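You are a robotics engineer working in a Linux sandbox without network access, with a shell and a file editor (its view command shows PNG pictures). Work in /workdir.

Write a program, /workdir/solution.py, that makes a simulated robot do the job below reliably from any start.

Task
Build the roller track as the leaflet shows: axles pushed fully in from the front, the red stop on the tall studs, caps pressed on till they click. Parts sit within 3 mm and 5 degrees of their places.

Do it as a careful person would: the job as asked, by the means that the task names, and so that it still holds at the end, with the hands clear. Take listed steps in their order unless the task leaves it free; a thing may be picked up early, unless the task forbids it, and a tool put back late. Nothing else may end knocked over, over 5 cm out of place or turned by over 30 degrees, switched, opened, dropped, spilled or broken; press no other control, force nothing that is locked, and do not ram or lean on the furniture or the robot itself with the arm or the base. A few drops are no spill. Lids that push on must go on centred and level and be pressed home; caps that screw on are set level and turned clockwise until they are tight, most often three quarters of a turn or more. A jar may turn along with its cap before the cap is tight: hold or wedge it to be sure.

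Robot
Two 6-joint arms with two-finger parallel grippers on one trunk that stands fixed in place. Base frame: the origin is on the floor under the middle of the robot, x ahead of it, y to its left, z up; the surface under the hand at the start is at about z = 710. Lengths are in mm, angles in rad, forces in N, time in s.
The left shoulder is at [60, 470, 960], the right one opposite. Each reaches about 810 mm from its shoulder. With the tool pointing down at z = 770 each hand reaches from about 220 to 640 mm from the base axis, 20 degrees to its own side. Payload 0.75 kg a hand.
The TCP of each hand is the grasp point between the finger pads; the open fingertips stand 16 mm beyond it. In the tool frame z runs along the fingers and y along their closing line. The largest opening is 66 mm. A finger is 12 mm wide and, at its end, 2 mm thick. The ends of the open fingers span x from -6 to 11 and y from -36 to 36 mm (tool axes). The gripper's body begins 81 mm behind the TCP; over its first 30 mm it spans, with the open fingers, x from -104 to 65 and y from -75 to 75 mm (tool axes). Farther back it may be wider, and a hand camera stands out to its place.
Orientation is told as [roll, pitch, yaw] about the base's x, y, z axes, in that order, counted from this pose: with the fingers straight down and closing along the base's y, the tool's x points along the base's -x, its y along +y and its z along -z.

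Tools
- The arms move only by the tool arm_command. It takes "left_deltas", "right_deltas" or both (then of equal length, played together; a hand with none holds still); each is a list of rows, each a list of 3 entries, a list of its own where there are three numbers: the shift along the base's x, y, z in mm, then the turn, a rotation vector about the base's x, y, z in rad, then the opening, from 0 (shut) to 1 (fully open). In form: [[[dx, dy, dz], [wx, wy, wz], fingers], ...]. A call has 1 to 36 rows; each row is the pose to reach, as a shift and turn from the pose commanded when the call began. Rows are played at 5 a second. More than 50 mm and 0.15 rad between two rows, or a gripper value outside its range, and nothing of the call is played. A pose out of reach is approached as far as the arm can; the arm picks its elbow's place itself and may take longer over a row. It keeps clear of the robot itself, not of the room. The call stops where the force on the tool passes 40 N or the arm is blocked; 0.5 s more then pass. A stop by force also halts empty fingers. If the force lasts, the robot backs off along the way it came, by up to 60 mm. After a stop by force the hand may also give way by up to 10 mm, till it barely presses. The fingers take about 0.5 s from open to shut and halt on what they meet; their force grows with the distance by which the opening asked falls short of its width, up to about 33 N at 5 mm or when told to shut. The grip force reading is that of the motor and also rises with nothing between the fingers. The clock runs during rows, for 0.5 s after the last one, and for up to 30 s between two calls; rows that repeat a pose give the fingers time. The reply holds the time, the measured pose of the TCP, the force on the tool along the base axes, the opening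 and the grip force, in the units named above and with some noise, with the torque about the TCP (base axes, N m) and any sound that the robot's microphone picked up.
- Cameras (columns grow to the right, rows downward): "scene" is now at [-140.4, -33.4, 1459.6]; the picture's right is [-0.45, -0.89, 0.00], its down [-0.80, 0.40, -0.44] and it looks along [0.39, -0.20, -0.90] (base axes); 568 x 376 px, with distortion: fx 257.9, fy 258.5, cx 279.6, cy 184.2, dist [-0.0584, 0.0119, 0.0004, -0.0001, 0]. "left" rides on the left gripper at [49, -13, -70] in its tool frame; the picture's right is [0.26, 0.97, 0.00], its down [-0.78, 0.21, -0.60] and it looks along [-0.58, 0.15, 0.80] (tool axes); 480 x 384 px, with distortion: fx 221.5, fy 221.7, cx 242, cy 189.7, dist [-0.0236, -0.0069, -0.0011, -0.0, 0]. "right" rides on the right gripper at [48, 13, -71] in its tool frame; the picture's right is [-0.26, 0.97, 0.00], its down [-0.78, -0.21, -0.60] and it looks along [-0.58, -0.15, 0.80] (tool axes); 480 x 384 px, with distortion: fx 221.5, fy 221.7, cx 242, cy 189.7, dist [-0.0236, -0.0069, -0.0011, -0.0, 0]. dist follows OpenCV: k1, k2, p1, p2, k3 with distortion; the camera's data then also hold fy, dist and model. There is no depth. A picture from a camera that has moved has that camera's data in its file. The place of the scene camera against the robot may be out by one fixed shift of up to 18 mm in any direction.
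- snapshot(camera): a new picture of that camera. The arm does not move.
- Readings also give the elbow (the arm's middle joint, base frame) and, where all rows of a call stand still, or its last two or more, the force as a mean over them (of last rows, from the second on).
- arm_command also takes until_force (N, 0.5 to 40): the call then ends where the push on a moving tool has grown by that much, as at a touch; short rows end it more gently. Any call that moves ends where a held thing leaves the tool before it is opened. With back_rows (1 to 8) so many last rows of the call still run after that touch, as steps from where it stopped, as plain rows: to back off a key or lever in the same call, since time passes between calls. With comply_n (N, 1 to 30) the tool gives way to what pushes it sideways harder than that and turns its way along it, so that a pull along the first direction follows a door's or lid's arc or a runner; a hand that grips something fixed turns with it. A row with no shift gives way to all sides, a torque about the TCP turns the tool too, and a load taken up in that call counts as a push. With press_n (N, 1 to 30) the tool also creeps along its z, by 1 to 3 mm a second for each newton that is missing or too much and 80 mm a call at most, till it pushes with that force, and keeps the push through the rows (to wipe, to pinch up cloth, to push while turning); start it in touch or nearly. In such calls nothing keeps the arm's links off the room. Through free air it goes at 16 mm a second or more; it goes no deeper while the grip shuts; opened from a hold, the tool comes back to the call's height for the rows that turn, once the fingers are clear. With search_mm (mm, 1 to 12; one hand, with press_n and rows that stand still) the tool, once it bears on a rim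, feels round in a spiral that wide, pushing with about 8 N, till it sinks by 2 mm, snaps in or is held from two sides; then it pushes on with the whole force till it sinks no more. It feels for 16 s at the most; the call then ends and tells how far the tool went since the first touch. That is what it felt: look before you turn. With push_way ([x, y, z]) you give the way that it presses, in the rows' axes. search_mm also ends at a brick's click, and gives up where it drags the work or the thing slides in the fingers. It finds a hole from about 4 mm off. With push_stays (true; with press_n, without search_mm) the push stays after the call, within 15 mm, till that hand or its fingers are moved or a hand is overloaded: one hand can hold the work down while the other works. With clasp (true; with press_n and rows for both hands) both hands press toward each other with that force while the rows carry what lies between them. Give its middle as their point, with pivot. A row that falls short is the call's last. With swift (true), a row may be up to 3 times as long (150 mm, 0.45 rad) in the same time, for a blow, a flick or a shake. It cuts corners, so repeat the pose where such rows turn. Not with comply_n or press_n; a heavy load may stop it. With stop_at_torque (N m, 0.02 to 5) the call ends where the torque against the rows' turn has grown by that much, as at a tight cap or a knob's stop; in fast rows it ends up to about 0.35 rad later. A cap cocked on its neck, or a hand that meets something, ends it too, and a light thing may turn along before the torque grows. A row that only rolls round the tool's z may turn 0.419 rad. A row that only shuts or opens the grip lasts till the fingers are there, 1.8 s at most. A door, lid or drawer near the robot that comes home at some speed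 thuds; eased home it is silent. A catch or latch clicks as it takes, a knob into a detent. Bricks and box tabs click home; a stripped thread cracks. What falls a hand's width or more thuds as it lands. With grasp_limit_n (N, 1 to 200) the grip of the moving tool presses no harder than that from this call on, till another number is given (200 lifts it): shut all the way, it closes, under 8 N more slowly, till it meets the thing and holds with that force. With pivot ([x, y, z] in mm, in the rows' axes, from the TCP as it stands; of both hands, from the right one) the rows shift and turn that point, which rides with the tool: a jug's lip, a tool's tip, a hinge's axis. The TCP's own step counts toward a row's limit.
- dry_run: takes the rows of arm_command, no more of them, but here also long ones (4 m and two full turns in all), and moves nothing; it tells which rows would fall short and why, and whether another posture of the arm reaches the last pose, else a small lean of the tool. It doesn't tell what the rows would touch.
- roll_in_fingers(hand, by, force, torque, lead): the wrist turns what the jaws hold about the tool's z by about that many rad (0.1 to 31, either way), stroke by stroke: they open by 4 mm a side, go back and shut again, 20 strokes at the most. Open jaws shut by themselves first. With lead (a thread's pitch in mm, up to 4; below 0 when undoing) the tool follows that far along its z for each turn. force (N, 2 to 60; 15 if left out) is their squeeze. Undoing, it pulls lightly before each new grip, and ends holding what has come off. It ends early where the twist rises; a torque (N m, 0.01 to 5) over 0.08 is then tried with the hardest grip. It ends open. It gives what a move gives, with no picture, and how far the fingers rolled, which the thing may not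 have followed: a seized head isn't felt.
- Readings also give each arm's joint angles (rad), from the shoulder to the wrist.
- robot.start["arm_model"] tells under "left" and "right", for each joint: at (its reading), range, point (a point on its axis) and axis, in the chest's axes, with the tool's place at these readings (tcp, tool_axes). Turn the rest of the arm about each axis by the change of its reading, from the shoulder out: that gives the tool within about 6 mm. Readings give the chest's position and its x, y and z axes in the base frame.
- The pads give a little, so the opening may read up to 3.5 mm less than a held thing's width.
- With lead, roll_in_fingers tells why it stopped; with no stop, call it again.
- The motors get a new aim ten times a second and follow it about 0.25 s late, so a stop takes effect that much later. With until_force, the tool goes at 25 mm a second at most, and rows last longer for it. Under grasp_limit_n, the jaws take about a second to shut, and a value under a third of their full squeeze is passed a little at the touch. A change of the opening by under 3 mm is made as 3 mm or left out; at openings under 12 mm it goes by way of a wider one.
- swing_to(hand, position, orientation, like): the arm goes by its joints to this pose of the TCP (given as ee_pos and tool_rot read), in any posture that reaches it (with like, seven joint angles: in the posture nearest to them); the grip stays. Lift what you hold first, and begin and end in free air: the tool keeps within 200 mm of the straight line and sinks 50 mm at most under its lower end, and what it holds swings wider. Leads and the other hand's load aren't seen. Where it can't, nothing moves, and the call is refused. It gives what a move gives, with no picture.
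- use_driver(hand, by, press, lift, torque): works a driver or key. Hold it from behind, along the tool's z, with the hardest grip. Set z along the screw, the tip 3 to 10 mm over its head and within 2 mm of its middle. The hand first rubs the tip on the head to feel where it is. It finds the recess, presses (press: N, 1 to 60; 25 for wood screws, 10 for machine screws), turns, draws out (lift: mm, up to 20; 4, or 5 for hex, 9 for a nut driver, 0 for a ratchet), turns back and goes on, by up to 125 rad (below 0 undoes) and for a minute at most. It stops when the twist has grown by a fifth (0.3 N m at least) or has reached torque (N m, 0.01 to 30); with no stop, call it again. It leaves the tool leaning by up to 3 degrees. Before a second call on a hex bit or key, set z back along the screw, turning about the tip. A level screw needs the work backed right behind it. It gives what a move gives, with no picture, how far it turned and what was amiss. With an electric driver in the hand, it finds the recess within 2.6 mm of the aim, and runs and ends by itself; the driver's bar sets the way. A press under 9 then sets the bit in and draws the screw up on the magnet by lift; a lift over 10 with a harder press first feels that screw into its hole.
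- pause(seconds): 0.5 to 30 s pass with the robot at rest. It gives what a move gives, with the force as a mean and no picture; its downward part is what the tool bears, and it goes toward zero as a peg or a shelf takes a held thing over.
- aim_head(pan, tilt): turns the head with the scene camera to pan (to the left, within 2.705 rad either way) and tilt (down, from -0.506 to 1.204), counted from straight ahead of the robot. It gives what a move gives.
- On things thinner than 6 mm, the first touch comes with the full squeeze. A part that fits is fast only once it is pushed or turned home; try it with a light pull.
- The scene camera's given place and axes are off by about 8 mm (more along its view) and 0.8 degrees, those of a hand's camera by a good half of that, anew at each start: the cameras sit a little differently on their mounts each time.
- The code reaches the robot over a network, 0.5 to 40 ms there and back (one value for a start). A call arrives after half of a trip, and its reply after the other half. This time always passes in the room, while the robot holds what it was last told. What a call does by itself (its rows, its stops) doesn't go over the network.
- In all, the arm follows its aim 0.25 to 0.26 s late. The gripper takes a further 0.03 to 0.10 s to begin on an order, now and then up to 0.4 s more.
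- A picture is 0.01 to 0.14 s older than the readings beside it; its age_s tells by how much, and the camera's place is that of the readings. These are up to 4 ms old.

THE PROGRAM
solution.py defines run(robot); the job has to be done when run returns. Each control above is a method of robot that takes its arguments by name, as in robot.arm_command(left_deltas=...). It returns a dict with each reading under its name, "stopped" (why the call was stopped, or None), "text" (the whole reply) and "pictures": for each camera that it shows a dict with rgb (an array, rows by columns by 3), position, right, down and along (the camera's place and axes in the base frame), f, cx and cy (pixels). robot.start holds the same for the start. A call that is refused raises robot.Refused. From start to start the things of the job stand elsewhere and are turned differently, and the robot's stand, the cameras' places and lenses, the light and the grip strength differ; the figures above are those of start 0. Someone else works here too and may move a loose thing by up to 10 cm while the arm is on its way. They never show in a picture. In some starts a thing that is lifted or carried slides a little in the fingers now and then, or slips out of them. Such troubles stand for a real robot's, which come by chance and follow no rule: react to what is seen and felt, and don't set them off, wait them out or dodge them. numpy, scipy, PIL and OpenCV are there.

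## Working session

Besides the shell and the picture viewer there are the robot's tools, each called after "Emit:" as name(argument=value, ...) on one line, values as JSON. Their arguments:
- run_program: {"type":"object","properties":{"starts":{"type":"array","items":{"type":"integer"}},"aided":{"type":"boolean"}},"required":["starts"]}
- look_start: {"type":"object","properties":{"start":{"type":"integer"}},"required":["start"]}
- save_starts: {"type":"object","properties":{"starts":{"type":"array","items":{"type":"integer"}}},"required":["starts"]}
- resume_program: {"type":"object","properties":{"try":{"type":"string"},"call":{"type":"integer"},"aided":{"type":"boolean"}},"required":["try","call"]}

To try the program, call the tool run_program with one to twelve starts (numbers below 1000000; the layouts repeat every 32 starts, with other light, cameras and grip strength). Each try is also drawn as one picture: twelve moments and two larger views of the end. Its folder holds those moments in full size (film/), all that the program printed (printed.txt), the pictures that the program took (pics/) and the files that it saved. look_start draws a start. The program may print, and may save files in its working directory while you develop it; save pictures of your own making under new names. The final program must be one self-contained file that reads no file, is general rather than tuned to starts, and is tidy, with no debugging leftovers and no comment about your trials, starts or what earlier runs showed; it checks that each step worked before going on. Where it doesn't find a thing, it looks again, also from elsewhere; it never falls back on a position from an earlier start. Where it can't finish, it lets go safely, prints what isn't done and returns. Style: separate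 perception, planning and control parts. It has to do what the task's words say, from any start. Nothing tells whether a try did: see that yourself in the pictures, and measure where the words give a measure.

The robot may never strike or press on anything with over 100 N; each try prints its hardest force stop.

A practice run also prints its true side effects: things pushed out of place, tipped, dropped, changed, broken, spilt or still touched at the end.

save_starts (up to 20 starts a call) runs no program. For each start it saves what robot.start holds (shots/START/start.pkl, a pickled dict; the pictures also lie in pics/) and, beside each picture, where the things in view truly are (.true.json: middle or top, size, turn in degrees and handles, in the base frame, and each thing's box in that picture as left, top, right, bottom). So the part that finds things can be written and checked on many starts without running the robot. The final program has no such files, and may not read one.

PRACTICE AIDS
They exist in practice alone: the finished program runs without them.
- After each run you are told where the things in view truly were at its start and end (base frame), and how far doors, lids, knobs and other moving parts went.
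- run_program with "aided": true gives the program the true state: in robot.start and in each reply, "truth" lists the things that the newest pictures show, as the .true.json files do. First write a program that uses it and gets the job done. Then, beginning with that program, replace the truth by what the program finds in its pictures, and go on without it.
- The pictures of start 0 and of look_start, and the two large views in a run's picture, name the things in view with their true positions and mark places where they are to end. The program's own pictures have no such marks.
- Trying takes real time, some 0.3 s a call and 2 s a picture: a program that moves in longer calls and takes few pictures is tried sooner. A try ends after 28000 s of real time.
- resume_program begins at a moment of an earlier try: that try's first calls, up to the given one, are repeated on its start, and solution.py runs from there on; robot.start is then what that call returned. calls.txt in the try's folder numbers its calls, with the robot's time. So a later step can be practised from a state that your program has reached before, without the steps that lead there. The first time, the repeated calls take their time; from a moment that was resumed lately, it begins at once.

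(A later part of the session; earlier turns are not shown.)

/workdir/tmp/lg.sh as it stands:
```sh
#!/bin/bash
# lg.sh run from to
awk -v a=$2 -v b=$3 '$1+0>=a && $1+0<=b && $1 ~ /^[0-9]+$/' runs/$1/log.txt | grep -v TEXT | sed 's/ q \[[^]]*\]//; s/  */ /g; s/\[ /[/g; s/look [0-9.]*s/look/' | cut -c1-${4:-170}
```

Emit:
run_program(starts=[384,385,386,387,389,391,393,394,396,398,401,403])

```text
start 384: the program ran to its end; ended at 378 s after 207 calls; force stops 0; side effects: none; picture: runs/051_start384/film.png
truly, at the start (base frame, mm): blue side rail middle [308.0, -255.0, 743.0], turned -90.0 degrees; blue side rail middle [356.0, -255.0, 743.0], turned -90.0 degrees; orange roller middle [339.0, 61.0, 737.0], turned -90.0 degrees; headed axle middle [354.0, -470.0, 734.0], turned -90.0 degrees; orange roller middle [339.0, 3.0, 737.0], turned -90.0 degrees; headed axle middle [354.0, -520.0, 734.0], turned -90.0 degrees; orange roller middle [338.0, -55.0, 737.0], turned -90.0 degrees; headed axle middle [354.0, -570.0, 734.0], turned -90.0 degrees; orange roller middle [451.0, 61.0, 737.0], turned -90.0 degrees; headed axle middle [506.0, -470.0, 734.0], turned -90.0 degrees; orange roller middle [451.0, 3.0, 737.0], turned -90.0 degrees; headed axle middle [506.0, -520.0, 734.0], turned -90.0 degrees; orange roller middle [450.0, -55.0, 737.0], turned -90.0 degrees; headed axle middle [506.0, -570.0, 734.0], turned -90.0 degrees; red end stop middle [571.0, -255.0, 733.0], turned -90.0 degrees; yellow stud cap middle [549.0, 65.0, 730.0], turned -90.0 degrees
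truly, at the end (base frame, mm): blue side rail middle [424.0, -229.0, 755.0], turned -90.0 degrees; blue side rail middle [513.0, -255.0, 755.0], turned -88.0 degrees; orange roller middle [339.0, 61.0, 737.0], turned -90.0 degrees; headed axle middle [354.0, -469.0, 734.0], turned -90.0 degrees; orange roller middle [339.0, 3.0, 737.0], turned -90.0 degrees; headed axle middle [354.0, -519.0, 734.0], turned -90.0 degrees; orange roller middle [339.0, -55.0, 737.0], turned -90.0 degrees; headed axle middle [354.0, -569.0, 734.0], turned -90.0 degrees; orange roller middle [451.0, 61.0, 737.0], turned -90.0 degrees; headed axle middle [506.0, -470.0, 734.0], turned -90.0 degrees; orange roller middle [451.0, 3.0, 737.0], turned -90.0 degrees; headed axle middle [506.0, -520.0, 734.0], turned -90.0 degrees; orange roller middle [451.0, -57.0, 737.0], turned -90.0 degrees; headed axle middle [506.0, -570.0, 734.0], turned -90.0 degrees; red end stop middle [572.0, -255.0, 733.0], turned -90.0 degrees; yellow stud cap middle [549.0, 65.0, 730.0], turned -90.0 degrees
FAILED 3 the rail did not stay in its place

start 385: the program ran to its end; ended at 1660 s after 1329 calls; force stops 0; side effects: none; picture: runs/051_start385/film.png
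truly, at the start (base frame, mm): blue side rail middle [258.0, -105.0, 743.0], turned -90.0 degrees; blue side rail middle [306.0, -105.0, 743.0], turned -90.0 degrees; orange roller middle [289.0, 211.0, 737.0], turned -90.0 degrees; headed axle middle [304.0, -320.0, 734.0], turned -90.0 degrees; orange roller middle [289.0, 153.0, 737.0], turned -90.0 degrees; headed axle middle [304.0, -370.0, 734.0], turned -90.0 degrees; orange roller middle [289.0, 95.0, 737.0], turned -90.0 degrees; headed axle middle [304.0, -420.0, 734.0], turned -90.0 degrees; orange roller middle [401.0, 211.0, 737.0], turned -90.0 degrees; headed axle middle [456.0, -320.0, 734.0], turned -90.0 degrees; orange roller middle [401.0, 153.0, 737.0], turned -90.0 degrees; headed axle middle [456.0, -370.0, 734.0], turned -90.0 degrees; orange roller middle [401.0, 95.0, 737.0], turned -90.0 degrees; headed axle middle [456.0, -420.0, 734.0], turned -90.0 degrees; red end stop middle [521.0, -105.0, 733.0], turned -90.0 degrees; yellow stud cap middle [499.0, 215.0, 730.0], turned -90.0 degrees
truly, at the end (base frame, mm): blue side rail middle [371.0, -104.0, 755.0], turned -90.0 degrees; blue side rail middle [467.0, -104.0, 755.0], turned -90.0 degrees; orange roller middle [420.0, -167.0, 763.0], turned -90.0 degrees; headed axle middle [415.0, -41.0, 764.0], turned -90.0 degrees; orange roller middle [420.0, -41.0, 763.0], turned -90.0 degrees; headed axle middle [415.0, 1.0, 764.0], turned -90.0 degrees; orange roller middle [420.0, -210.0, 763.0], turned -90.0 degrees; headed axle middle [415.0, -125.0, 764.0], turned -90.0 degrees; orange roller middle [420.0, -83.0, 763.0], turned -90.0 degrees; headed axle middle [415.0, -210.0, 764.0], turned -90.0 degrees; orange roller middle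 [420.0, -125.0, 763.0], turned -90.0 degrees; headed axle middle [415.0, -83.0, 764.0], turned -90.0 degrees; orange roller middle [420.0, 1.0, 763.0], turned -90.0 degrees; headed axle middle [415.0, -167.0, 764.0], turned -90.0 degrees; red end stop middle [419.0, -248.0, 787.0], turned -180.0 degrees; yellow stud cap middle [371.0, -248.0, 807.0], turned -178.0 degrees

start 386: the program ran to its end; ended at 207 s after 110 calls; force stops 0; side effects: none; picture: runs/051_start386/film.png
truly, at the start (base frame, mm): blue side rail middle [258.0, -255.0, 743.0], turned -90.0 degrees; blue side rail middle [306.0, -255.0, 743.0], turned -90.0 degrees; orange roller middle [289.0, 61.0, 737.0], turned -90.0 degrees; headed axle middle [304.0, -470.0, 734.0], turned -90.0 degrees; orange roller middle [289.0, 3.0, 737.0], turned -90.0 degrees; headed axle middle [304.0, -520.0, 734.0], turned -90.0 degrees; orange roller middle [288.0, -55.0, 737.0], turned -90.0 degrees; headed axle middle [304.0, -570.0, 734.0], turned -90.0 degrees; orange roller middle [401.0, 61.0, 737.0], turned -90.0 degrees; headed axle middle [456.0, -470.0, 734.0], turned -90.0 degrees; orange roller middle [401.0, 3.0, 737.0], turned -90.0 degrees; headed axle middle [456.0, -520.0, 734.0], turned -90.0 degrees; orange roller middle [400.0, -55.0, 737.0], turned -90.0 degrees; headed axle middle [456.0, -570.0, 734.0], turned -90.0 degrees; red end stop middle [521.0, -255.0, 733.0], turned -90.0 degrees; yellow stud cap middle [492.0, 81.0, 730.0], turned 31.0 degrees
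truly, at the end (base frame, mm): blue side rail middle [253.0, -250.0, 729.0], turned -90.0 degrees; blue side rail middle [466.0, -256.0, 755.0], turned -90.0 degrees; orange roller middle [289.0, 61.0, 737.0], turned -90.0 degrees; headed axle middle [304.0, -470.0, 734.0], turned -90.0 degrees; orange roller middle [288.0, 3.0, 737.0], turned -90.0 degrees; headed axle middle [304.0, -520.0, 734.0], turned -90.0 degrees; orange roller middle [288.0, -55.0, 737.0], turned -90.0 degrees; headed axle middle [304.0, -570.0, 734.0], turned -90.0 degrees; orange roller middle [401.0, 61.0, 737.0], turned -90.0 degrees; headed axle middle [456.0, -470.0, 734.0], turned -90.0 degrees; orange roller middle [400.0, 3.0, 737.0], turned -90.0 degrees; headed axle middle [456.0, -520.0, 734.0], turned -90.0 degrees; orange roller middle [400.0, -55.0, 737.0], turned -90.0 degrees; headed axle middle [456.0, -570.0, 734.0], turned -90.0 degrees; red end stop middle [521.0, -255.0, 733.0], turned -90.0 degrees; yellow stud cap middle [492.0, 81.0, 730.0], turned 31.0 degrees
FAILED 3 no rail can be brought to its place

start 387: the program ran to its end; ended at 1887 s after 1468 calls; force stops 0; side effects: none; picture: runs/051_start387/film.png
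truly, at the start (base frame, mm): blue side rail middle [358.0, -205.0, 743.0], turned -90.0 degrees; blue side rail middle [406.0, -205.0, 743.0], turned -90.0 degrees; orange roller middle [389.0, 111.0, 737.0], turned -90.0 degrees; headed axle middle [404.0, -420.0, 734.0], turned -90.0 degrees; orange roller middle [389.0, 53.0, 737.0], turned -90.0 degrees; headed axle middle [404.0, -470.0, 734.0], turned -90.0 degrees; orange roller middle [388.0, -5.0, 737.0], turned -90.0 degrees; headed axle middle [404.0, -520.0, 734.0], turned -90.0 degrees; orange roller middle [501.0, 111.0, 737.0], turned -90.0 degrees; headed axle middle [556.0, -420.0, 734.0], turned -90.0 degrees; orange roller middle [501.0, 53.0, 737.0], turned -90.0 degrees; headed axle middle [556.0, -470.0, 734.0], turned -90.0 degrees; orange roller middle [500.0, -5.0, 737.0], turned -90.0 degrees; headed axle middle [556.0, -520.0, 734.0], turned -90.0 degrees; red end stop middle [621.0, -205.0, 733.0], turned -90.0 degrees; yellow stud cap middle [599.0, 115.0, 730.0], turned -90.0 degrees
truly, at the end (base frame, mm): blue side rail middle [567.0, -205.0, 755.0], turned -90.0 degrees; blue side rail middle [471.0, -205.0, 755.0], turned -90.0 degrees; orange roller middle [520.0, -226.0, 763.0], turned -90.0 degrees; headed axle middle [515.0, -100.0, 764.0], turned -90.0 degrees; orange roller middle [520.0, -310.0, 763.0], turned -90.0 degrees; headed axle middle [515.0, -310.0, 764.0], turned -90.0 degrees; orange roller middle [520.0, -268.0, 763.0], turned -90.0 degrees; orange roller middle [520.0, -184.0, 763.0], turned -90.0 degrees; headed axle middle [515.0, -142.0, 764.0], turned -90.0 degrees; orange roller middle [520.0, -142.0, 763.0], turned -90.0 degrees; headed axle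 middle [515.0, -184.0, 764.0], turned -90.0 degrees; orange roller middle [520.0, -100.0, 763.0], turned -90.0 degrees; headed axle middle [515.0, -226.0, 764.0], turned -90.0 degrees; red end stop middle [519.0, -348.0, 787.0], turned 0.0 degrees; yellow stud cap middle [471.0, -348.0, 807.0], turned -157.0 degrees; yellow stud cap middle [567.0, -62.0, 785.0], turned 179.0 degrees

start 389: the program ran to its end; ended at 774 s after 464 calls; force stops 0; side effects: none; picture: runs/051_start389/film.png
truly, at the start (base frame, mm): blue side rail middle [309.0, -105.0, 743.0], turned -90.0 degrees; blue side rail middle [357.0, -105.0, 743.0], turned -90.0 degrees; orange roller middle [339.0, 211.0, 737.0], turned -90.0 degrees; headed axle middle [354.0, -319.0, 734.0], turned -90.0 degrees; orange roller middle [339.0, 153.0, 737.0], turned -90.0 degrees; headed axle middle [354.0, -369.0, 734.0], turned -90.0 degrees; orange roller middle [339.0, 95.0, 737.0], turned -90.0 degrees; headed axle middle [354.0, -419.0, 734.0], turned -90.0 degrees; orange roller middle [451.0, 211.0, 737.0], turned -90.0 degrees; headed axle middle [506.0, -319.0, 734.0], turned -90.0 degrees; orange roller middle [451.0, 153.0, 737.0], turned -90.0 degrees; headed axle middle [506.0, -369.0, 734.0], turned -90.0 degrees; orange roller middle [451.0, 95.0, 737.0], turned -90.0 degrees; headed axle middle [506.0, -419.0, 734.0], turned -90.0 degrees; red end stop middle [562.0, -120.0, 733.0], turned 92.0 degrees; yellow stud cap middle [540.0, 203.0, 730.0], turned -17.0 degrees
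truly, at the end (base frame, mm): blue side rail middle [420.0, -105.0, 755.0], turned -90.0 degrees; blue side rail middle [517.0, -105.0, 755.0], turned -90.0 degrees; orange roller middle [468.0, -209.0, 762.0], turned -90.0 degrees; headed axle middle [354.0, -320.0, 734.0], turned -90.0 degrees; orange roller middle [338.0, 153.0, 737.0], turned -90.0 degrees; headed axle middle [354.0, -370.0, 734.0], turned -90.0 degrees; orange roller middle [338.0, 123.0, 737.0], turned 90.0 degrees; headed axle middle [354.0, -420.0, 734.0], turned -90.0 degrees; orange roller middle [469.0, -169.0, 763.0], turned -90.0 degrees; headed axle middle [506.0, -320.0, 734.0], turned -90.0 degrees; orange roller middle [469.0, -127.0, 762.0], turned -90.0 degrees; headed axle middle [506.0, -370.0, 734.0], turned -90.0 degrees; orange roller middle [468.0, -85.0, 763.0], turned -90.0 degrees; headed axle middle [506.0, -420.0, 734.0], turned -90.0 degrees; red end stop middle [562.0, -120.0, 733.0], turned 92.0 degrees; yellow stud cap middle [540.0, 203.0, 730.0], turned -17.0 degrees
FAILED 8 no roller can be brought to its place

start 391: the program ran to its end; ended at 1834 s after 1356 calls; force stops 0; side effects: none; picture: runs/051_start391/film.png
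truly, at the start (base frame, mm): blue side rail middle [308.0, -205.0, 743.0], turned -90.0 degrees; blue side rail middle [356.0, -205.0, 743.0], turned -90.0 degrees; orange roller middle [339.0, 111.0, 737.0], turned -90.0 degrees; headed axle middle [354.0, -420.0, 734.0], turned -90.0 degrees; orange roller middle [339.0, 53.0, 737.0], turned -90.0 degrees; headed axle middle [354.0, -470.0, 734.0], turned -90.0 degrees; orange roller middle [338.0, -5.0, 737.0], turned -90.0 degrees; headed axle middle [354.0, -520.0, 734.0], turned -90.0 degrees; orange roller middle [451.0, 111.0, 737.0], turned -90.0 degrees; headed axle middle [506.0, -420.0, 734.0], turned -90.0 degrees; orange roller middle [451.0, 53.0, 737.0], turned -90.0 degrees; headed axle middle [506.0, -470.0, 734.0], turned -90.0 degrees; orange roller middle [450.0, -5.0, 737.0], turned -90.0 degrees; headed axle middle [506.0, -520.0, 734.0], turned -90.0 degrees; red end stop middle [571.0, -205.0, 733.0], turned -90.0 degrees; yellow stud cap middle [533.0, 131.0, 730.0], turned 26.0 degrees
truly, at the end (base frame, mm): blue side rail middle [421.0, -204.0, 755.0], turned -90.0 degrees; blue side rail middle [517.0, -204.0, 755.0], turned -90.0 degrees; orange roller middle [470.0, -225.0, 763.0], turned -90.0 degrees; headed axle middle [465.0, -183.0, 764.0], turned -90.0 degrees; orange roller middle [470.0, -267.0, 763.0], turned -90.0 degrees; headed axle middle [465.0, -99.0, 764.0], turned -90.0 degrees; orange roller middle [470.0, -309.0, 763.0], turned -90.0 degrees; headed axle middle [465.0, -142.0, 764.0], turned -90.0 degrees; orange roller middle [470.0, -141.0, 763.0], turned -90.0 degrees; headed axle middle [465.0, -225.0, 764.0], turned -90.0 degrees; orange roller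 middle [470.0, -183.0, 763.0], turned -90.0 degrees; headed axle middle [465.0, -309.0, 764.0], turned -90.0 degrees; orange roller middle [470.0, -99.0, 763.0], turned -90.0 degrees; headed axle middle [465.0, -267.0, 764.0], turned -90.0 degrees; red end stop middle [469.0, -349.0, 787.0], turned 0.0 degrees; yellow stud cap middle [517.0, -348.0, 807.0], turned -66.0 degrees

start 393: the program ran to its end; ended at 1768 s after 1334 calls; force stops 0; side effects: none; picture: runs/051_start393/film.png
truly, at the start (base frame, mm): blue side rail middle [358.0, -155.0, 743.0], turned -90.0 degrees; blue side rail middle [406.0, -155.0, 743.0], turned -90.0 degrees; orange roller middle [389.0, 161.0, 737.0], turned -90.0 degrees; headed axle middle [404.0, -370.0, 734.0], turned -90.0 degrees; orange roller middle [389.0, 103.0, 737.0], turned -90.0 degrees; headed axle middle [404.0, -420.0, 734.0], turned -90.0 degrees; orange roller middle [389.0, 45.0, 737.0], turned -90.0 degrees; headed axle middle [404.0, -470.0, 734.0], turned -90.0 degrees; orange roller middle [501.0, 161.0, 737.0], turned -90.0 degrees; headed axle middle [556.0, -370.0, 734.0], turned -90.0 degrees; orange roller middle [501.0, 103.0, 737.0], turned -90.0 degrees; headed axle middle [556.0, -420.0, 734.0], turned -90.0 degrees; orange roller middle [501.0, 45.0, 737.0], turned -90.0 degrees; headed axle middle [556.0, -470.0, 734.0], turned -90.0 degrees; red end stop middle [621.0, -155.0, 733.0], turned -90.0 degrees; yellow stud cap middle [599.0, 165.0, 730.0], turned -90.0 degrees
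truly, at the end (base frame, mm): blue side rail middle [471.0, -154.0, 755.0], turned -90.0 degrees; blue side rail middle [567.0, -155.0, 755.0], turned -90.0 degrees; orange roller middle [520.0, -217.0, 763.0], turned 90.0 degrees; headed axle middle [515.0, -49.0, 764.0], turned -90.0 degrees; orange roller middle [520.0, -133.0, 763.0], turned -90.0 degrees; headed axle middle [515.0, -133.0, 764.0], turned -90.0 degrees; orange roller middle [520.0, -259.0, 763.0], turned -90.0 degrees; orange roller middle [520.0, -175.0, 763.0], turned -90.0 degrees; headed axle middle [515.0, -91.0, 764.0], turned -90.0 degrees; orange roller middle [520.0, -91.0, 763.0], turned -90.0 degrees; headed axle middle [515.0, -175.0, 764.0], turned -90.0 degrees; orange roller middle [520.0, -49.0, 763.0], turned -90.0 degrees; headed axle middle [515.0, -217.0, 764.0], turned -90.0 degrees; red end stop middle [518.0, -298.0, 787.0], turned 179.0 degrees; yellow stud cap middle [567.0, -298.0, 807.0], turned -81.0 degrees; yellow stud cap middle [471.0, -298.0, 807.0], turned -173.0 degrees

start 394: the program ran to its end; ended at 1434 s after 1049 calls; force stops 0; side effects: none; picture: runs/051_start394/film.png
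truly, at the start (base frame, mm): blue side rail middle [309.0, -55.0, 743.0], turned -90.0 degrees; blue side rail middle [357.0, -55.0, 743.0], turned -90.0 degrees; orange roller middle [339.0, 261.0, 737.0], turned -90.0 degrees; headed axle middle [354.0, -269.0, 734.0], turned -90.0 degrees; orange roller middle [339.0, 203.0, 737.0], turned -90.0 degrees; headed axle middle [354.0, -319.0, 734.0], turned -90.0 degrees; orange roller middle [339.0, 145.0, 737.0], turned -90.0 degrees; headed axle middle [354.0, -369.0, 734.0], turned -90.0 degrees; orange roller middle [451.0, 261.0, 737.0], turned -90.0 degrees; headed axle middle [506.0, -269.0, 734.0], turned -90.0 degrees; orange roller middle [451.0, 203.0, 737.0], turned -90.0 degrees; headed axle middle [506.0, -319.0, 734.0], turned -90.0 degrees; orange roller middle [451.0, 145.0, 737.0], turned -90.0 degrees; headed axle middle [506.0, -369.0, 734.0], turned -90.0 degrees; red end stop middle [572.0, -55.0, 733.0], turned -90.0 degrees; yellow stud cap middle [549.0, 265.0, 730.0], turned -90.0 degrees
truly, at the end (base frame, mm): blue side rail middle [421.0, -54.0, 755.0], turned -90.0 degrees; blue side rail middle [517.0, -55.0, 755.0], turned -90.0 degrees; orange roller middle [470.0, 8.0, 763.0], turned -90.0 degrees; headed axle middle [465.0, 8.0, 764.0], turned -90.0 degrees; orange roller middle [470.0, -33.0, 763.0], turned -90.0 degrees; headed axle middle [465.0, -33.0, 764.0], turned -91.0 degrees; orange roller middle [470.0, -75.0, 763.0], turned -90.0 degrees; headed axle middle [465.0, 50.0, 764.0], turned -90.0 degrees; orange roller middle [470.0, -117.0, 763.0], turned -90.0 degrees; headed axle middle [465.0, -75.0, 764.0], turned -90.0 degrees; orange roller middle [470.0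, -159.0, 763.0], turned -90.0 degrees; headed axle middle [465.0, -117.0, 764.0], turned -90.0 degrees; orange roller middle [470.0, 50.0, 763.0], turned -90.0 degrees; headed axle middle [465.0, -159.0, 764.0], turned -90.0 degrees; red end stop middle [594.0, -132.0, 732.0], turned -90.0 degrees; yellow stud cap middle [549.0, 265.0, 730.0], turned -90.0 degrees
FAILED 16 no stop can be brought to its place

start 396: the program ran to its end; ended at 1704 s after 1368 calls; force stops 0; side effects: none; picture: runs/051_start396/film.png
truly, at the start (base frame, mm): blue side rail middle [308.0, -155.0, 743.0], turned -90.0 degrees; blue side rail middle [356.0, -155.0, 743.0], turned -90.0 degrees; orange roller middle [339.0, 161.0, 737.0], turned -90.0 degrees; headed axle middle [354.0, -370.0, 734.0], turned -90.0 degrees; orange roller middle [339.0, 103.0, 737.0], turned -90.0 degrees; headed axle middle [354.0, -420.0, 734.0], turned -90.0 degrees; orange roller middle [339.0, 45.0, 737.0], turned -90.0 degrees; headed axle middle [354.0, -470.0, 734.0], turned -90.0 degrees; orange roller middle [451.0, 161.0, 737.0], turned -90.0 degrees; headed axle middle [506.0, -370.0, 734.0], turned -90.0 degrees; orange roller middle [451.0, 103.0, 737.0], turned -90.0 degrees; headed axle middle [506.0, -420.0, 734.0], turned -90.0 degrees; orange roller middle [451.0, 45.0, 737.0], turned -90.0 degrees; headed axle middle [506.0, -470.0, 734.0], turned -90.0 degrees; red end stop middle [571.0, -155.0, 733.0], turned -90.0 degrees; yellow stud cap middle [549.0, 165.0, 730.0], turned -90.0 degrees
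truly, at the end (base frame, mm): blue side rail middle [517.0, -154.0, 755.0], turned 90.0 degrees; blue side rail middle [421.0, -154.0, 755.0], turned -90.0 degrees; orange roller middle [470.0, -92.0, 763.0], turned -90.0 degrees; headed axle middle [465.0, -134.0, 764.0], turned -90.0 degrees; orange roller middle [470.0, -218.0, 763.0], turned -90.0 degrees; headed axle middle [465.0, -92.0, 764.0], turned -90.0 degrees; orange roller middle [470.0, -260.0, 763.0], turned -90.0 degrees; headed axle middle [465.0, -49.0, 764.0], turned -90.0 degrees; orange roller middle [470.0, -175.0, 763.0], turned -90.0 degrees; headed axle middle [465.0, -175.0, 764.0], turned -90.0 degrees; orange roller middle [470.0, -134.0, 763.0], turned -90.0 degrees; headed axle middle [465.0, -218.0, 764.0], turned -90.0 degrees; orange roller middle [470.0, -49.0, 763.0], turned -90.0 degrees; headed axle middle [465.0, -259.0, 764.0], turned -90.0 degrees; red end stop middle [469.0, -298.0, 787.0], turned 180.0 degrees; yellow stud cap middle [517.0, -298.0, 807.0], turned -172.0 degrees

start 398: the program ran to its end; ended at 1714 s after 1286 calls; force stops 0; side effects: none; picture: runs/051_start398/film.png
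truly, at the start (base frame, mm): blue side rail middle [258.0, -205.0, 743.0], turned -90.0 degrees; blue side rail middle [318.0, -229.0, 743.0], turned 94.0 degrees; orange roller middle [289.0, 111.0, 737.0], turned -90.0 degrees; headed axle middle [304.0, -420.0, 734.0], turned -90.0 degrees; orange roller middle [289.0, 53.0, 737.0], turned -90.0 degrees; headed axle middle [304.0, -470.0, 734.0], turned -90.0 degrees; orange roller middle [288.0, -5.0, 737.0], turned -90.0 degrees; headed axle middle [304.0, -520.0, 734.0], turned -90.0 degrees; orange roller middle [401.0, 111.0, 737.0], turned -90.0 degrees; headed axle middle [456.0, -420.0, 734.0], turned -90.0 degrees; orange roller middle [401.0, 53.0, 737.0], turned -90.0 degrees; headed axle middle [456.0, -470.0, 734.0], turned -90.0 degrees; orange roller middle [400.0, -5.0, 737.0], turned -90.0 degrees; headed axle middle [456.0, -520.0, 734.0], turned -90.0 degrees; red end stop middle [521.0, -205.0, 733.0], turned -90.0 degrees; yellow stud cap middle [499.0, 115.0, 730.0], turned -90.0 degrees
truly, at the end (base frame, mm): blue side rail middle [371.0, -204.0, 755.0], turned -90.0 degrees; blue side rail middle [467.0, -204.0, 755.0], turned 90.0 degrees; orange roller middle [420.0, -184.0, 763.0], turned -90.0 degrees; headed axle middle [415.0, -226.0, 764.0], turned -90.0 degrees; orange roller middle [420.0, -267.0, 763.0], turned -90.0 degrees; headed axle middle [415.0, -141.0, 764.0], turned -90.0 degrees; orange roller middle [419.0, -310.0, 763.0], turned -90.0 degrees; headed axle middle [415.0, -99.0, 764.0], turned -90.0 degrees; orange roller middle [420.0, -99.0, 763.0], turned -90.0 degrees; headed axle middle [415.0, -184.0, 764.0], turned -90.0 degrees; orange roller middle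 [420.0, -141.0, 763.0], turned -90.0 degrees; headed axle middle [415.0, -310.0, 764.0], turned -90.0 degrees; orange roller middle [420.0, -225.0, 763.0], turned -90.0 degrees; headed axle middle [415.0, -267.0, 764.0], turned -90.0 degrees; red end stop middle [418.0, -348.0, 787.0], turned 180.0 degrees; yellow stud cap middle [467.0, -62.0, 785.0], turned -135.0 degrees

start 401: the program ran to its end; ended at 257 s after 206 calls; force stops 0; side effects: rt base was pushed out of place; picture: runs/051_start401/film.png
truly, at the start (base frame, mm): blue side rail middle [258.0, -155.0, 743.0], turned -90.0 degrees; blue side rail middle [306.0, -155.0, 743.0], turned -90.0 degrees; orange roller middle [289.0, 161.0, 737.0], turned -90.0 degrees; headed axle middle [304.0, -370.0, 734.0], turned -90.0 degrees; orange roller middle [289.0, 103.0, 737.0], turned -90.0 degrees; headed axle middle [304.0, -420.0, 734.0], turned -90.0 degrees; orange roller middle [289.0, 45.0, 737.0], turned -90.0 degrees; headed axle middle [304.0, -470.0, 734.0], turned -90.0 degrees; orange roller middle [401.0, 161.0, 737.0], turned -90.0 degrees; headed axle middle [456.0, -370.0, 734.0], turned -90.0 degrees; orange roller middle [401.0, 103.0, 737.0], turned -90.0 degrees; headed axle middle [456.0, -420.0, 734.0], turned -90.0 degrees; orange roller middle [401.0, 45.0, 737.0], turned -90.0 degrees; headed axle middle [456.0, -470.0, 734.0], turned -90.0 degrees; red end stop middle [521.0, -155.0, 733.0], turned -90.0 degrees; yellow stud cap middle [483.0, 154.0, 730.0], turned 116.0 degrees
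truly, at the end (base frame, mm): blue side rail middle [324.0, -198.0, 812.0], turned -71.0 degrees; blue side rail middle [414.0, -169.0, 755.0], turned -71.0 degrees; orange roller middle [289.0, 161.0, 737.0], turned -90.0 degrees; headed axle middle [304.0, -370.0, 734.0], turned -90.0 degrees; orange roller middle [288.0, 103.0, 737.0], turned -90.0 degrees; headed axle middle [304.0, -420.0, 734.0], turned -90.0 degrees; orange roller middle [288.0, 45.0, 737.0], turned -90.0 degrees; headed axle middle [304.0, -470.0, 734.0], turned -90.0 degrees; orange roller middle [401.0, 161.0, 737.0], turned -90.0 degrees; headed axle middle [456.0, -370.0, 734.0], turned -90.0 degrees; orange roller middle [400.0, 103.0, 737.0], turned -90.0 degrees; headed axle middle [456.0, -420.0, 734.0], turned -90.0 degrees; orange roller middle [400.0, 45.0, 737.0], turned -90.0 degrees; headed axle middle [456.0, -470.0, 734.0], turned -90.0 degrees; red end stop middle [521.0, -155.0, 733.0], turned -90.0 degrees; yellow stud cap middle [483.0, 154.0, 730.0], turned 116.0 degrees
FAILED 3 the rail is no longer where it was

start 403: the program ran to its end; ended at 208 s after 68 calls; force stops 0; side effects: none; picture: runs/051_start403/film.png
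truly, at the start (base frame, mm): blue side rail middle [359.0, -105.0, 743.0], turned -90.0 degrees; blue side rail middle [317.0, -22.0, 743.0], turned 91.0 degrees; orange roller middle [389.0, 211.0, 737.0], turned -90.0 degrees; headed axle middle [404.0, -319.0, 734.0], turned -90.0 degrees; orange roller middle [389.0, 153.0, 737.0], turned -90.0 degrees; headed axle middle [404.0, -369.0, 734.0], turned -90.0 degrees; orange roller middle [389.0, 95.0, 737.0], turned -90.0 degrees; headed axle middle [404.0, -419.0, 734.0], turned -90.0 degrees; orange roller middle [501.0, 211.0, 737.0], turned -90.0 degrees; headed axle middle [556.0, -319.0, 734.0], turned -90.0 degrees; orange roller middle [501.0, 153.0, 737.0], turned -90.0 degrees; headed axle middle [556.0, -369.0, 734.0], turned -90.0 degrees; orange roller middle [501.0, 95.0, 737.0], turned -90.0 degrees; headed axle middle [556.0, -419.0, 734.0], turned -90.0 degrees; red end stop middle [622.0, -105.0, 733.0], turned -90.0 degrees; yellow stud cap middle [581.0, 230.0, 730.0], turned 175.0 degrees
truly, at the end (base frame, mm): blue side rail middle [359.0, -105.0, 743.0], turned -90.0 degrees; blue side rail middle [378.0, -37.0, 759.0], turned 93.0 degrees; orange roller middle [389.0, 211.0, 737.0], turned -90.0 degrees; headed axle middle [404.0, -319.0, 734.0], turned -90.0 degrees; orange roller middle [389.0, 153.0, 737.0], turned -90.0 degrees; headed axle middle [404.0, -369.0, 734.0], turned -90.0 degrees; orange roller middle [389.0, 93.0, 737.0], turned -90.0 degrees; headed axle middle [404.0, -419.0, 734.0], turned -90.0 degrees; orange roller middle [501.0, 211.0, 737.0], turned -90.0 degrees; headed axle middle [556.0, -319.0, 734.0], turned -90.0 degrees; orange roller middle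 [501.0, 153.0, 737.0], turned -90.0 degrees; headed axle middle [556.0, -369.0, 734.0], turned -90.0 degrees; orange roller middle [501.0, 95.0, 737.0], turned -90.0 degrees; headed axle middle [556.0, -419.0, 734.0], turned -90.0 degrees; red end stop middle [622.0, -105.0, 733.0], turned -90.0 degrees; yellow stud cap middle [581.0, 230.0, 730.0], turned 175.0 degrees
FAILED 2 no rail can be brought to its place
```

```bash
cd /workdir; for s in 384 386 401 403; do echo "#### $s"; n=$(grep DROPPED runs/051_start$s/log.txt | tail -1 | awk '{print $1}'); bash tmp/lg.sh 051_start$s $((n-2)) 9999 130 | grep -v "look\|move\|keys\|target\|close\| register [0-9]\|review" | head -42; done
```

```text
#### 384
 98 119.2 approach 1.7
 99 121.9 DROPPED rail 9 9 [-48.4 0.4 120.8]
 101 123.9 TROUBLE 0 the rail slipped out of the fingers
 104 129.9 seek rail 14 [-11.9 57. 21.6] [-1. -0.5 5. ] 0.41 83/0.36 1
 104 129.9 seek rail 14 [-24.8 34. 33.9] [-0.6 -0.6 1.8] 0.45 153/0.48 1
 104 129.9 seek rail 14 [-17.7 67.1 29.4] [-3.4 68.6 -1.7] 0.67 117/0.42 0.8
 104 129.9 seek rail 14 [-13.3 7.1 27.9] [-2.2 49.2 0.4] 0.65 130/0.90 0.8
 104 129.9 seek rail 14 [-56.5 -39.3 63.4] [-0.8 5.4 1.7] 0.53 218/0.11 0.8
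 104 129.9 seek rail 42.0 [-4.4 95. 7.9] [-1.2 -0.1 2. ] 0.32 50/0.60 1
 104 129.9 seek rail 42.0 [-3.4 -70.5 18.6] [-0.3 0.2 3.3] 0.49 103/0.66 1
 104 129.9 seek rail 42.0 [-24.6 56.7 40.7] [-3.3 -10. 0.8] 0.67 127/0.41 0.8
 104 129.9 seek rail 42.0 [-14.6 -44.3 34.5] [-2.3 -34. 1.7] 0.65 119/0.85 0.8
 104 129.9 seek rail 42.0 [-25.5 10.5 45.5] [-3.2 -8.7 0.9] 0.65 133/0.37 0.8
 104 129.9 seek rail 14 [-49. 1.7 90.4] [-4.5 -0.3 0. ] 0.51 154/1.00 0.9
 106 140.0 relocate roller 30 0.07 -> 29 0.03 score 0.1 [0. -1.2 -0. ] [-0. 0. -0.5]
 108 148.2 register right False [7.3 4.9 3.2 3.3 0. -5.2] 6.1s
 108 148.2 seek rail 14 [-182.1 111.5 21.9] [0.3 -0.8 -11. ] 0.86 211/0.04 1
 108 148.2 seek rail 14 [-27.7 32.9 33.9] [-1.2 -1.3 1. ] 0.97 707/0.37 1
 108 148.2 seek rail 14 [-192.3 124.1 23. ] [1.8 19.3 -10.2] 1.05 208/0.12 0.8
 108 148.2 seek rail 14 [-33.7 82. 62.4] [-19. -21.8 -1.4] 1.29 447/0.14 0.8
 108 148.2 seek rail 14 [-34.1 24.9 52.6] [-3.7 -5.2 0.5] 1.31 709/0.34 0.8
 108 148.2 seek rail 14 [-43.8 13.6 93.8] [-4.4 -19. 0.7] 1.83 554/0.45 0.8
 108 148.2 seek rail 42.0 [-274.2 170.9 -3.6] [-0.6 -0.7 -9. ] 0.7 131/0.04 1
 108 148.2 seek rail 42.0 [-12.7 58.9 18.8] [0.3 -0.3 1.2] 0.71 418/0.36 1
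 108 148.2 seek rail 42.0 [-271.1 132.4 8. ] [-2. -17.9 -10.9] 1.06 136/0.18 0.8
 108 148.2 seek rail 42.0 [-14.3 38.6 26.2] [-4.1 -24.9 1. ] 0.92 588/0.41 0.8
 108 148.2 seek rail 42.0 [-196.5 113.6 20.5] [6.1 38.5 -12.6] 1.04 170/0.19 0.8
 108 148.2 seek rail 42.0 [-47. 20.2 89.9] [-4. 83. -3.9] 1.44 618/0.46 0.8
 108 148.2 seek rail 14 [-45.2 7.5 93.2] [-4.4 -14.4 0.6] 1.68 620/0.47 0.9
 108 148.2 choose [(-101, 14, 7, 29), (-114, 14, 9, 7), (-120, 14, 7, 14), (-132, 14, 3, -19), (-138, 14, 1, -19)]
 108 148.2 choose [(-93, 14, 7, 29), (-94, 14, 8, 29), (-97, 14, 2, 29), (-102, 14, -7, 29), (-106, 14, -16, 29)]
 108 148.2 rail [-45.9 6.5 92.3] 683 0.49
 108 148.2 fetch 5.4 right [-45.9 6.5 92.3] None
 110 173.1 relocate rail 179 0.37 -> 191 0.41 score 0.53 [-17.8 -16.2 -0.4] [-0.5 -0.1 -0.2]
 110 173.1 TROUBLE 1 the rail is no longer where it was
 114 182.1 seek rail 14 [-14.5 41.7 21.4] [-0.4 -0. 4.8] 0.35 95/0.28 1
 114 182.1 seek rail 14 [-26. 41.7 33.4] [-0.3 0.3 0.6] 0.47 167/0.35 1
 114 182.1 seek rail 14 [-22.2 67.3 29.6] [-3.6 83.2 -3. ] 0.72 141/0.34 0.8
 114 182.1 seek rail 14 [-22.2 4.7 42.6] [2.4 64. 6.4] 0.66 131/0.79 0.8
 114 182.1 seek rail 14 [-38.6 -1.3 81.2] [-7.6 -50.4 2.2] 0.63 178/0.03 0.8
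 114 182.1 seek rail 42.0 [-7.1 34.4 7.8] [-0.6 -0.2 2.2] 0.37 60/0.77 1
 114 182.1 seek rail 42.0 [-11.6 -9. 18.6] [-0.7 0.2 1.9] 0.49 111/0.77 1
#### 386
 93 121.8 approach 3.1
 94 123.0 DROPPED rail 2 9 [-137.4 5.5 61.1]
 96 124.9 TROUBLE 0 the rail slipped out of the fingers
 99 128.8 seek rail 14 [-158.7 -0.5 20.5] [-0.6 -0.3 0.3] 0.69 229/0.44 1
 99 128.8 seek rail 14 [-165.9 4.5 5.7] [-0.2 87.1 0.6] 1.16 168/0.84 0.8
 99 128.8 seek rail 14 [-157.7 13.4 18.1] [0.1 -2. 0.5] 0.98 136/0.79 0.8
 99 128.8 seek rail 14 [-173. 45.7 92.4] [-44.5 -17. -3.1] 0.98 131/0.43 0.8
 99 128.8 seek rail 42.0 [-166.3 5.3 7.4] [-0. -0.3 0.5] 1.11 161/0.84 1
 99 128.8 seek rail 42.0 [-165.8 4.3 5.5] [0.5 -2.5 0.6] 1.16 167/0.83 0.8
 99 128.8 seek rail 42.0 [-165.8 4.3 5.6] [0.5 -2.5 0.6] 1.16 170/0.84 0.8
 99 128.8 seek rail 42.0 [-166.2 8.6 15.2] [-1. 30.6 0. ] 0.92 231/0.84 0.8
 99 128.8 seek rail 14 [-155. 10.1 12.5] [2.8 -5.6 1. ] 0.85 138/0.76 0.9
 103 138.7 seek rail 14 [-157. 14.1 19.9] [-0.3 0.5 -0.5] 1.76 574/0.14 1
 103 138.7 seek rail 14 [-166.1 5.2 6.8] [0.4 -90.3 0.3] 2.9 641/0.91 0.8
 103 138.7 seek rail 14 [-156. 11.7 14.7] [1.2 1.9 -0.1] 2.15 469/0.19 0.8
 103 138.7 seek rail 14 [-168.8 -70.4 27.2] [0. 35. 0.5] 1.38 671/0.46 0.8
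 103 138.7 seek rail 42.0 [-166.1 5.3 7.3] [0.1 -0.3 0.5] 2.88 668/0.75 1
 103 138.7 seek rail 42.0 [-166.1 5.4 7.2] [0. 0.2 0.5] 2.91 669/0.76 0.8
 103 138.7 seek rail 42.0 [-166.1 5.4 7.2] [0. 0.2 0.5] 2.9 667/0.77 0.8
 103 138.7 seek rail 42.0 [-166.1 5.4 7.2] [0. 0.2 0.5] 2.75 670/0.76 0.8
 103 138.7 seek rail 14 [-154. 5.4 -6.2] [-0.1 5.1 0.5] 1.61 416/0.55 0.9
 103 138.7 choose [(147, 42, 5, 0), (93, 42, 5, 0), (90, 42, 5, 0), (61, 42, 6, -29), (56, 42, 6, -18)]
 103 138.7 choose [(252, 42, 5, 0), (184, 42, 4, 0), (177, 42, 47, 0), (137, 42, 46, 0), (131, 42, -37, 0)]
 103 138.7 rail [-166.1 5.1 6.7] 635 0.92
 103 138.7 TROUBLE 1 no rail can be brought to its place
 106 164.0 TROUBLE 2 no rail can be brought to its place
 106 164.0 TROUBLE 3 no rail can be brought to its place
 106 164.0 TROUBLE 4 no rail can be brought to its place
 108 185.4 TROUBLE 5 no rail can be brought to its place
 108 185.4 TROUBLE 6 no rail can be brought to its place
 108 185.4 TROUBLE 7 no rail can be brought to its place
 108 185.4 FAILED 3 no rail can be brought to its place
 110 207.1 === retire None
 110 207.1 end cpu 84 ['VmHWM:\t 260476 kB\n']
#### 401
 83 104.2 approach 2.5
 84 106.9 DROPPED rail 9 9 [-48.2 -1.2 121.7]
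 86 108.8 TROUBLE 0 the rail slipped out of the fingers
 89 112.7 seek rail 14 [-13.1 -49. 21.8] [-0.3 0.3 2.4] 0.55 176/0.68 1
 89 112.7 seek rail 14 [-22.1 -49.7 34. ] [0.4 0. 4.6] 0.6 253/0.26 1
 89 112.7 seek rail 14 [-13.1 39.9 31.6] [3.9 -37.1 2.5] 0.84 101/0.23 0.8
 89 112.7 seek rail 14 [-38.8 -2.6 81.4] [-5.3 -16.8 0.7] 0.85 248/0.60 0.8
 89 112.7 seek rail 14 [-33.4 12.6 85.8] [-22.9 -36.6 -0.9] 0.89 235/0.12 0.8
 89 112.7 seek rail 42.0 [-14. -36. 8.5] [-0.4 -0.2 2.4] 0.61 158/0.68 1
 89 112.7 seek rail 42.0 [-22.5 50.8 18.3] [-0.9 0.2 1.7] 0.57 171/0.73 1
 89 112.7 seek rail 42.0 [-17.6 -36.2 15.3] [5.3 -40.5 2.9] 0.8 92/0.33 0.8
 89 112.7 seek rail 42.0 [-7.6 -32.3 15.7] [2.9 48. 6.9] 0.8 104/0.31 0.8
 89 112.7 seek rail 42.0 [-40.6 -2.3 82.5] [-4.2 76.5 -3.1] 0.85 219/0.65 0.8
 89 112.7 seek rail 14 [-49.3 2. 91.3] [-4.8 -1.3 0.2] 0.78 279/0.99 0.9
 93 123.9 seek rail 14 [-19. -44.8 21. ] [0.4 -0.3 2.6] 0.76 379/0.26 1
 93 123.9 seek rail 14 [-28.2 -14.7 32.2] [0. 0.2 6.4] 0.93 627/0.19 1
 93 123.9 seek rail 14 [-32.4 -7.2 69.8] [8.5 -18.6 4.6] 1.55 677/0.35 0.8
 93 123.9 seek rail 14 [-49.1 66.3 85.2] [-5. -1.4 0.1] 1.99 632/0.77 0.8
 93 123.9 seek rail 14 [-49. 1.9 90.8] [-5. -1.3 0.1] 2.21 673/0.99 0.8
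 93 123.9 seek rail 42.0 [-19.6 1.7 7.8] [-0. -0.2 0.1] 0.79 382/0.16 1
 93 123.9 seek rail 42.0 [-38.9 51.2 19.9] [0.9 -0.4 -0.7] 1.02 451/0.18 1
 93 123.9 seek rail 42.0 [-22.9 2.4 22.3] [-5.6 -2.2 0.1] 1.1 579/0.29 0.8
 93 123.9 seek rail 42.0 [-34.3 -8.3 56.8] [-1.7 47.9 1.4] 1.5 716/0.35 0.8
 93 123.9 seek rail 42.0 [-40.5 0.6 90.6] [-3.8 66.4 -1.7] 1.64 544/0.50 0.8
 93 123.9 seek rail 14 [-49. 1.9 90.8] [-5. -1.3 0.1] 2.23 670/0.99 0.9
 93 123.9 choose [(340, 14, 2, 1), (292, 14, 2, 1), (282, 14, 2, 1), (-156, 42, -2, -46), (-180, 14, 9, 39)]
 93 123.9 choose [(294, 14, 2, 1), (188, 14, 2, -1), (165, 14, 43, 1), (165, 14, -2, 1), (164, 14, -40, 1)]
 93 123.9 rail [-49. 1.8 90.8] 670 0.99
 93 123.9 fetch 4.4 right [-49. 1.8 90.8] None
 113 151.6 TROUBLE 1 the rail is held fast
 115 157.2 fetch 3.9 right [-56.1 -5.1 90.6] None
 135 175.2 TROUBLE 2 the rail is held fast
 135 175.2 fetch 4.9 right [-65.9 -14.1 91.4] None
 156 199.3 TROUBLE 3 the rail is held fast
 156 199.3 fetch 4.4 right [-75.8 -25. 94.3] None
 158 201.6 relocate rail 191 0.37 -> 195 0.57 score 0.55 [-0.2 2. -2.8] [3.8 1.5 0.7]
 160 208.1 fetch 5.4 right [-76.7 -24.9 92.5] None
 180 228.8 TROUBLE 5 the rail is held fast
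 180 228.8 fetch 5.9 right [-85.3 -30.9 91.4] None
 200 246.1 relocate rail 186 0.32 -> 193 0.47 score 0.68 [2.6 -1.2 -2.4] [1.2 0.2 0.9]
 200 246.1 TROUBLE 6 the rail is held fast
 200 246.1 fetch 6.1 right [-94.4 -44.7 91.6] None
#### 403
 34 54.1 approach 9.3
 35 56.3 DROPPED rail 7 17 [-143.5 75.8 109.6]
 37 59.0 TROUBLE 0 the rail slipped out of the fingers
 40 63.7 seek rail 14 [-130.7 -3.1 21.1] [-0.5 0.1 -3.5] 0.32 98/0.53 1
 40 63.7 seek rail 14 [165.6 -354. 56.4] [12.9 5.8 37.4] 0.96 12/0.08 0.8
 40 63.7 seek rail 14 [-131. 154.1 45.7] [1.2 -35.6 -1.9] 0.61 149/0.54 0.8
 40 63.7 seek rail 14 [124. -296.4 64.3] [9.6 0.3 37.7] 0.88 24/0.50 0.8
 40 63.7 seek rail 14 [111. -279.4 70.6] [5.3 14. 36.7] 0.89 12/0.33 0.8
 40 63.7 seek rail 42.0 [-118.6 -13.2 6.2] [-0.2 -0.4 -3.1] 0.38 89/0.55 1
 40 63.7 seek rail 42.0 [-119.1 120. 11.8] [6.8 -32.3 0.8] 0.6 171/0.51 0.8
 40 63.7 seek rail 42.0 [-131. 79.2 24.5] [-1.6 -44.1 -3. ] 0.75 152/0.77 0.8
 40 63.7 seek rail 42.0 [-131.5 79.3 24.5] [-2.2 -41.6 -3.3] 0.75 154/0.77 0.8
 40 63.7 seek rail 14 [-140.9 76.8 37.5] [6. -0.3 2.5] 0.66 159/0.90 0.9
 46 83.5 seek rail 14 [-139.8 77.1 21.5] [-0.7 0.3 2. ] 1.17 464/0.28 1
 46 83.5 seek rail 14 [163.4 -351.3 57.8] [13.6 4.7 37.3] 0.95 12/0.08 0.8
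 46 83.5 seek rail 14 [-140.8 76.8 37.4] [6.1 -0.2 2.5] 2.12 503/0.94 0.8
 46 83.5 seek rail 14 [-140.8 76.8 37.4] [6.1 -0.2 2.5] 2.12 502/0.94 0.8
 46 83.5 seek rail 14 [-140.8 76.8 37.4] [6.1 -0.2 2.5] 1.98 502/0.94 0.8
 46 83.5 seek rail 42.0 [-146.4 123.1 7.9] [-0.5 -1.3 -0.5] 0.61 416/0.29 1
 46 83.5 seek rail 42.0 [-154. 71.9 49.3] [6.1 -4. 2.3] 1.23 573/0.52 0.8
 46 83.5 seek rail 42.0 [-154. 72. 49.4] [6.1 -3.7 2.3] 1.23 582/0.52 0.8
 46 83.5 seek rail 42.0 [-154. 72. 49.4] [6.1 -3.6 2.3] 1.19 579/0.52 0.8
 46 83.5 seek rail 14 [-140.8 76.8 37.4] [6.1 -0.3 2.5] 2.13 500/0.94 0.9
 46 83.5 choose [(226, 14, 77, 0), (182, 14, 77, 0), (182, 14, 77, 0), (-113, 42, 76, -14), (-126, 14, 77, 40)]
 46 83.5 choose [(193, 14, 77, 0), (136, 14, 77, 0), (117, 14, 75, 0), (94, 14, 74, 0), (86, 14, 82, 0)]
 46 83.5 rail [-140.8 76.8 37.4] 502 0.94
 46 83.5 fetch 63.1 right [-140.8 76.8 37.4] [-112. -45. 21.]
 53 110.5 TROUBLE 1 the hand is kept from the rail
 56 118.3 fetch 64.1 left [-140.9 77.6 37.3] [-112. 0. 21.]
 63 138.3 TROUBLE 2 the hand is kept from the rail
 64 140.2 TROUBLE 3 no rail can be brought to its place
 64 140.2 TROUBLE 4 no rail can be brought to its place
 66 176.6 TROUBLE 5 no rail can be brought to its place
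 66 176.6 TROUBLE 6 no rail can be brought to its place
 66 176.6 TROUBLE 7 no rail can be brought to its place
 66 176.6 FAILED 2 no rail can be brought to its place
 68 208.1 === retire None
 68 208.1 end cpu 164 ['VmHWM:\t 267164 kB\n']
```

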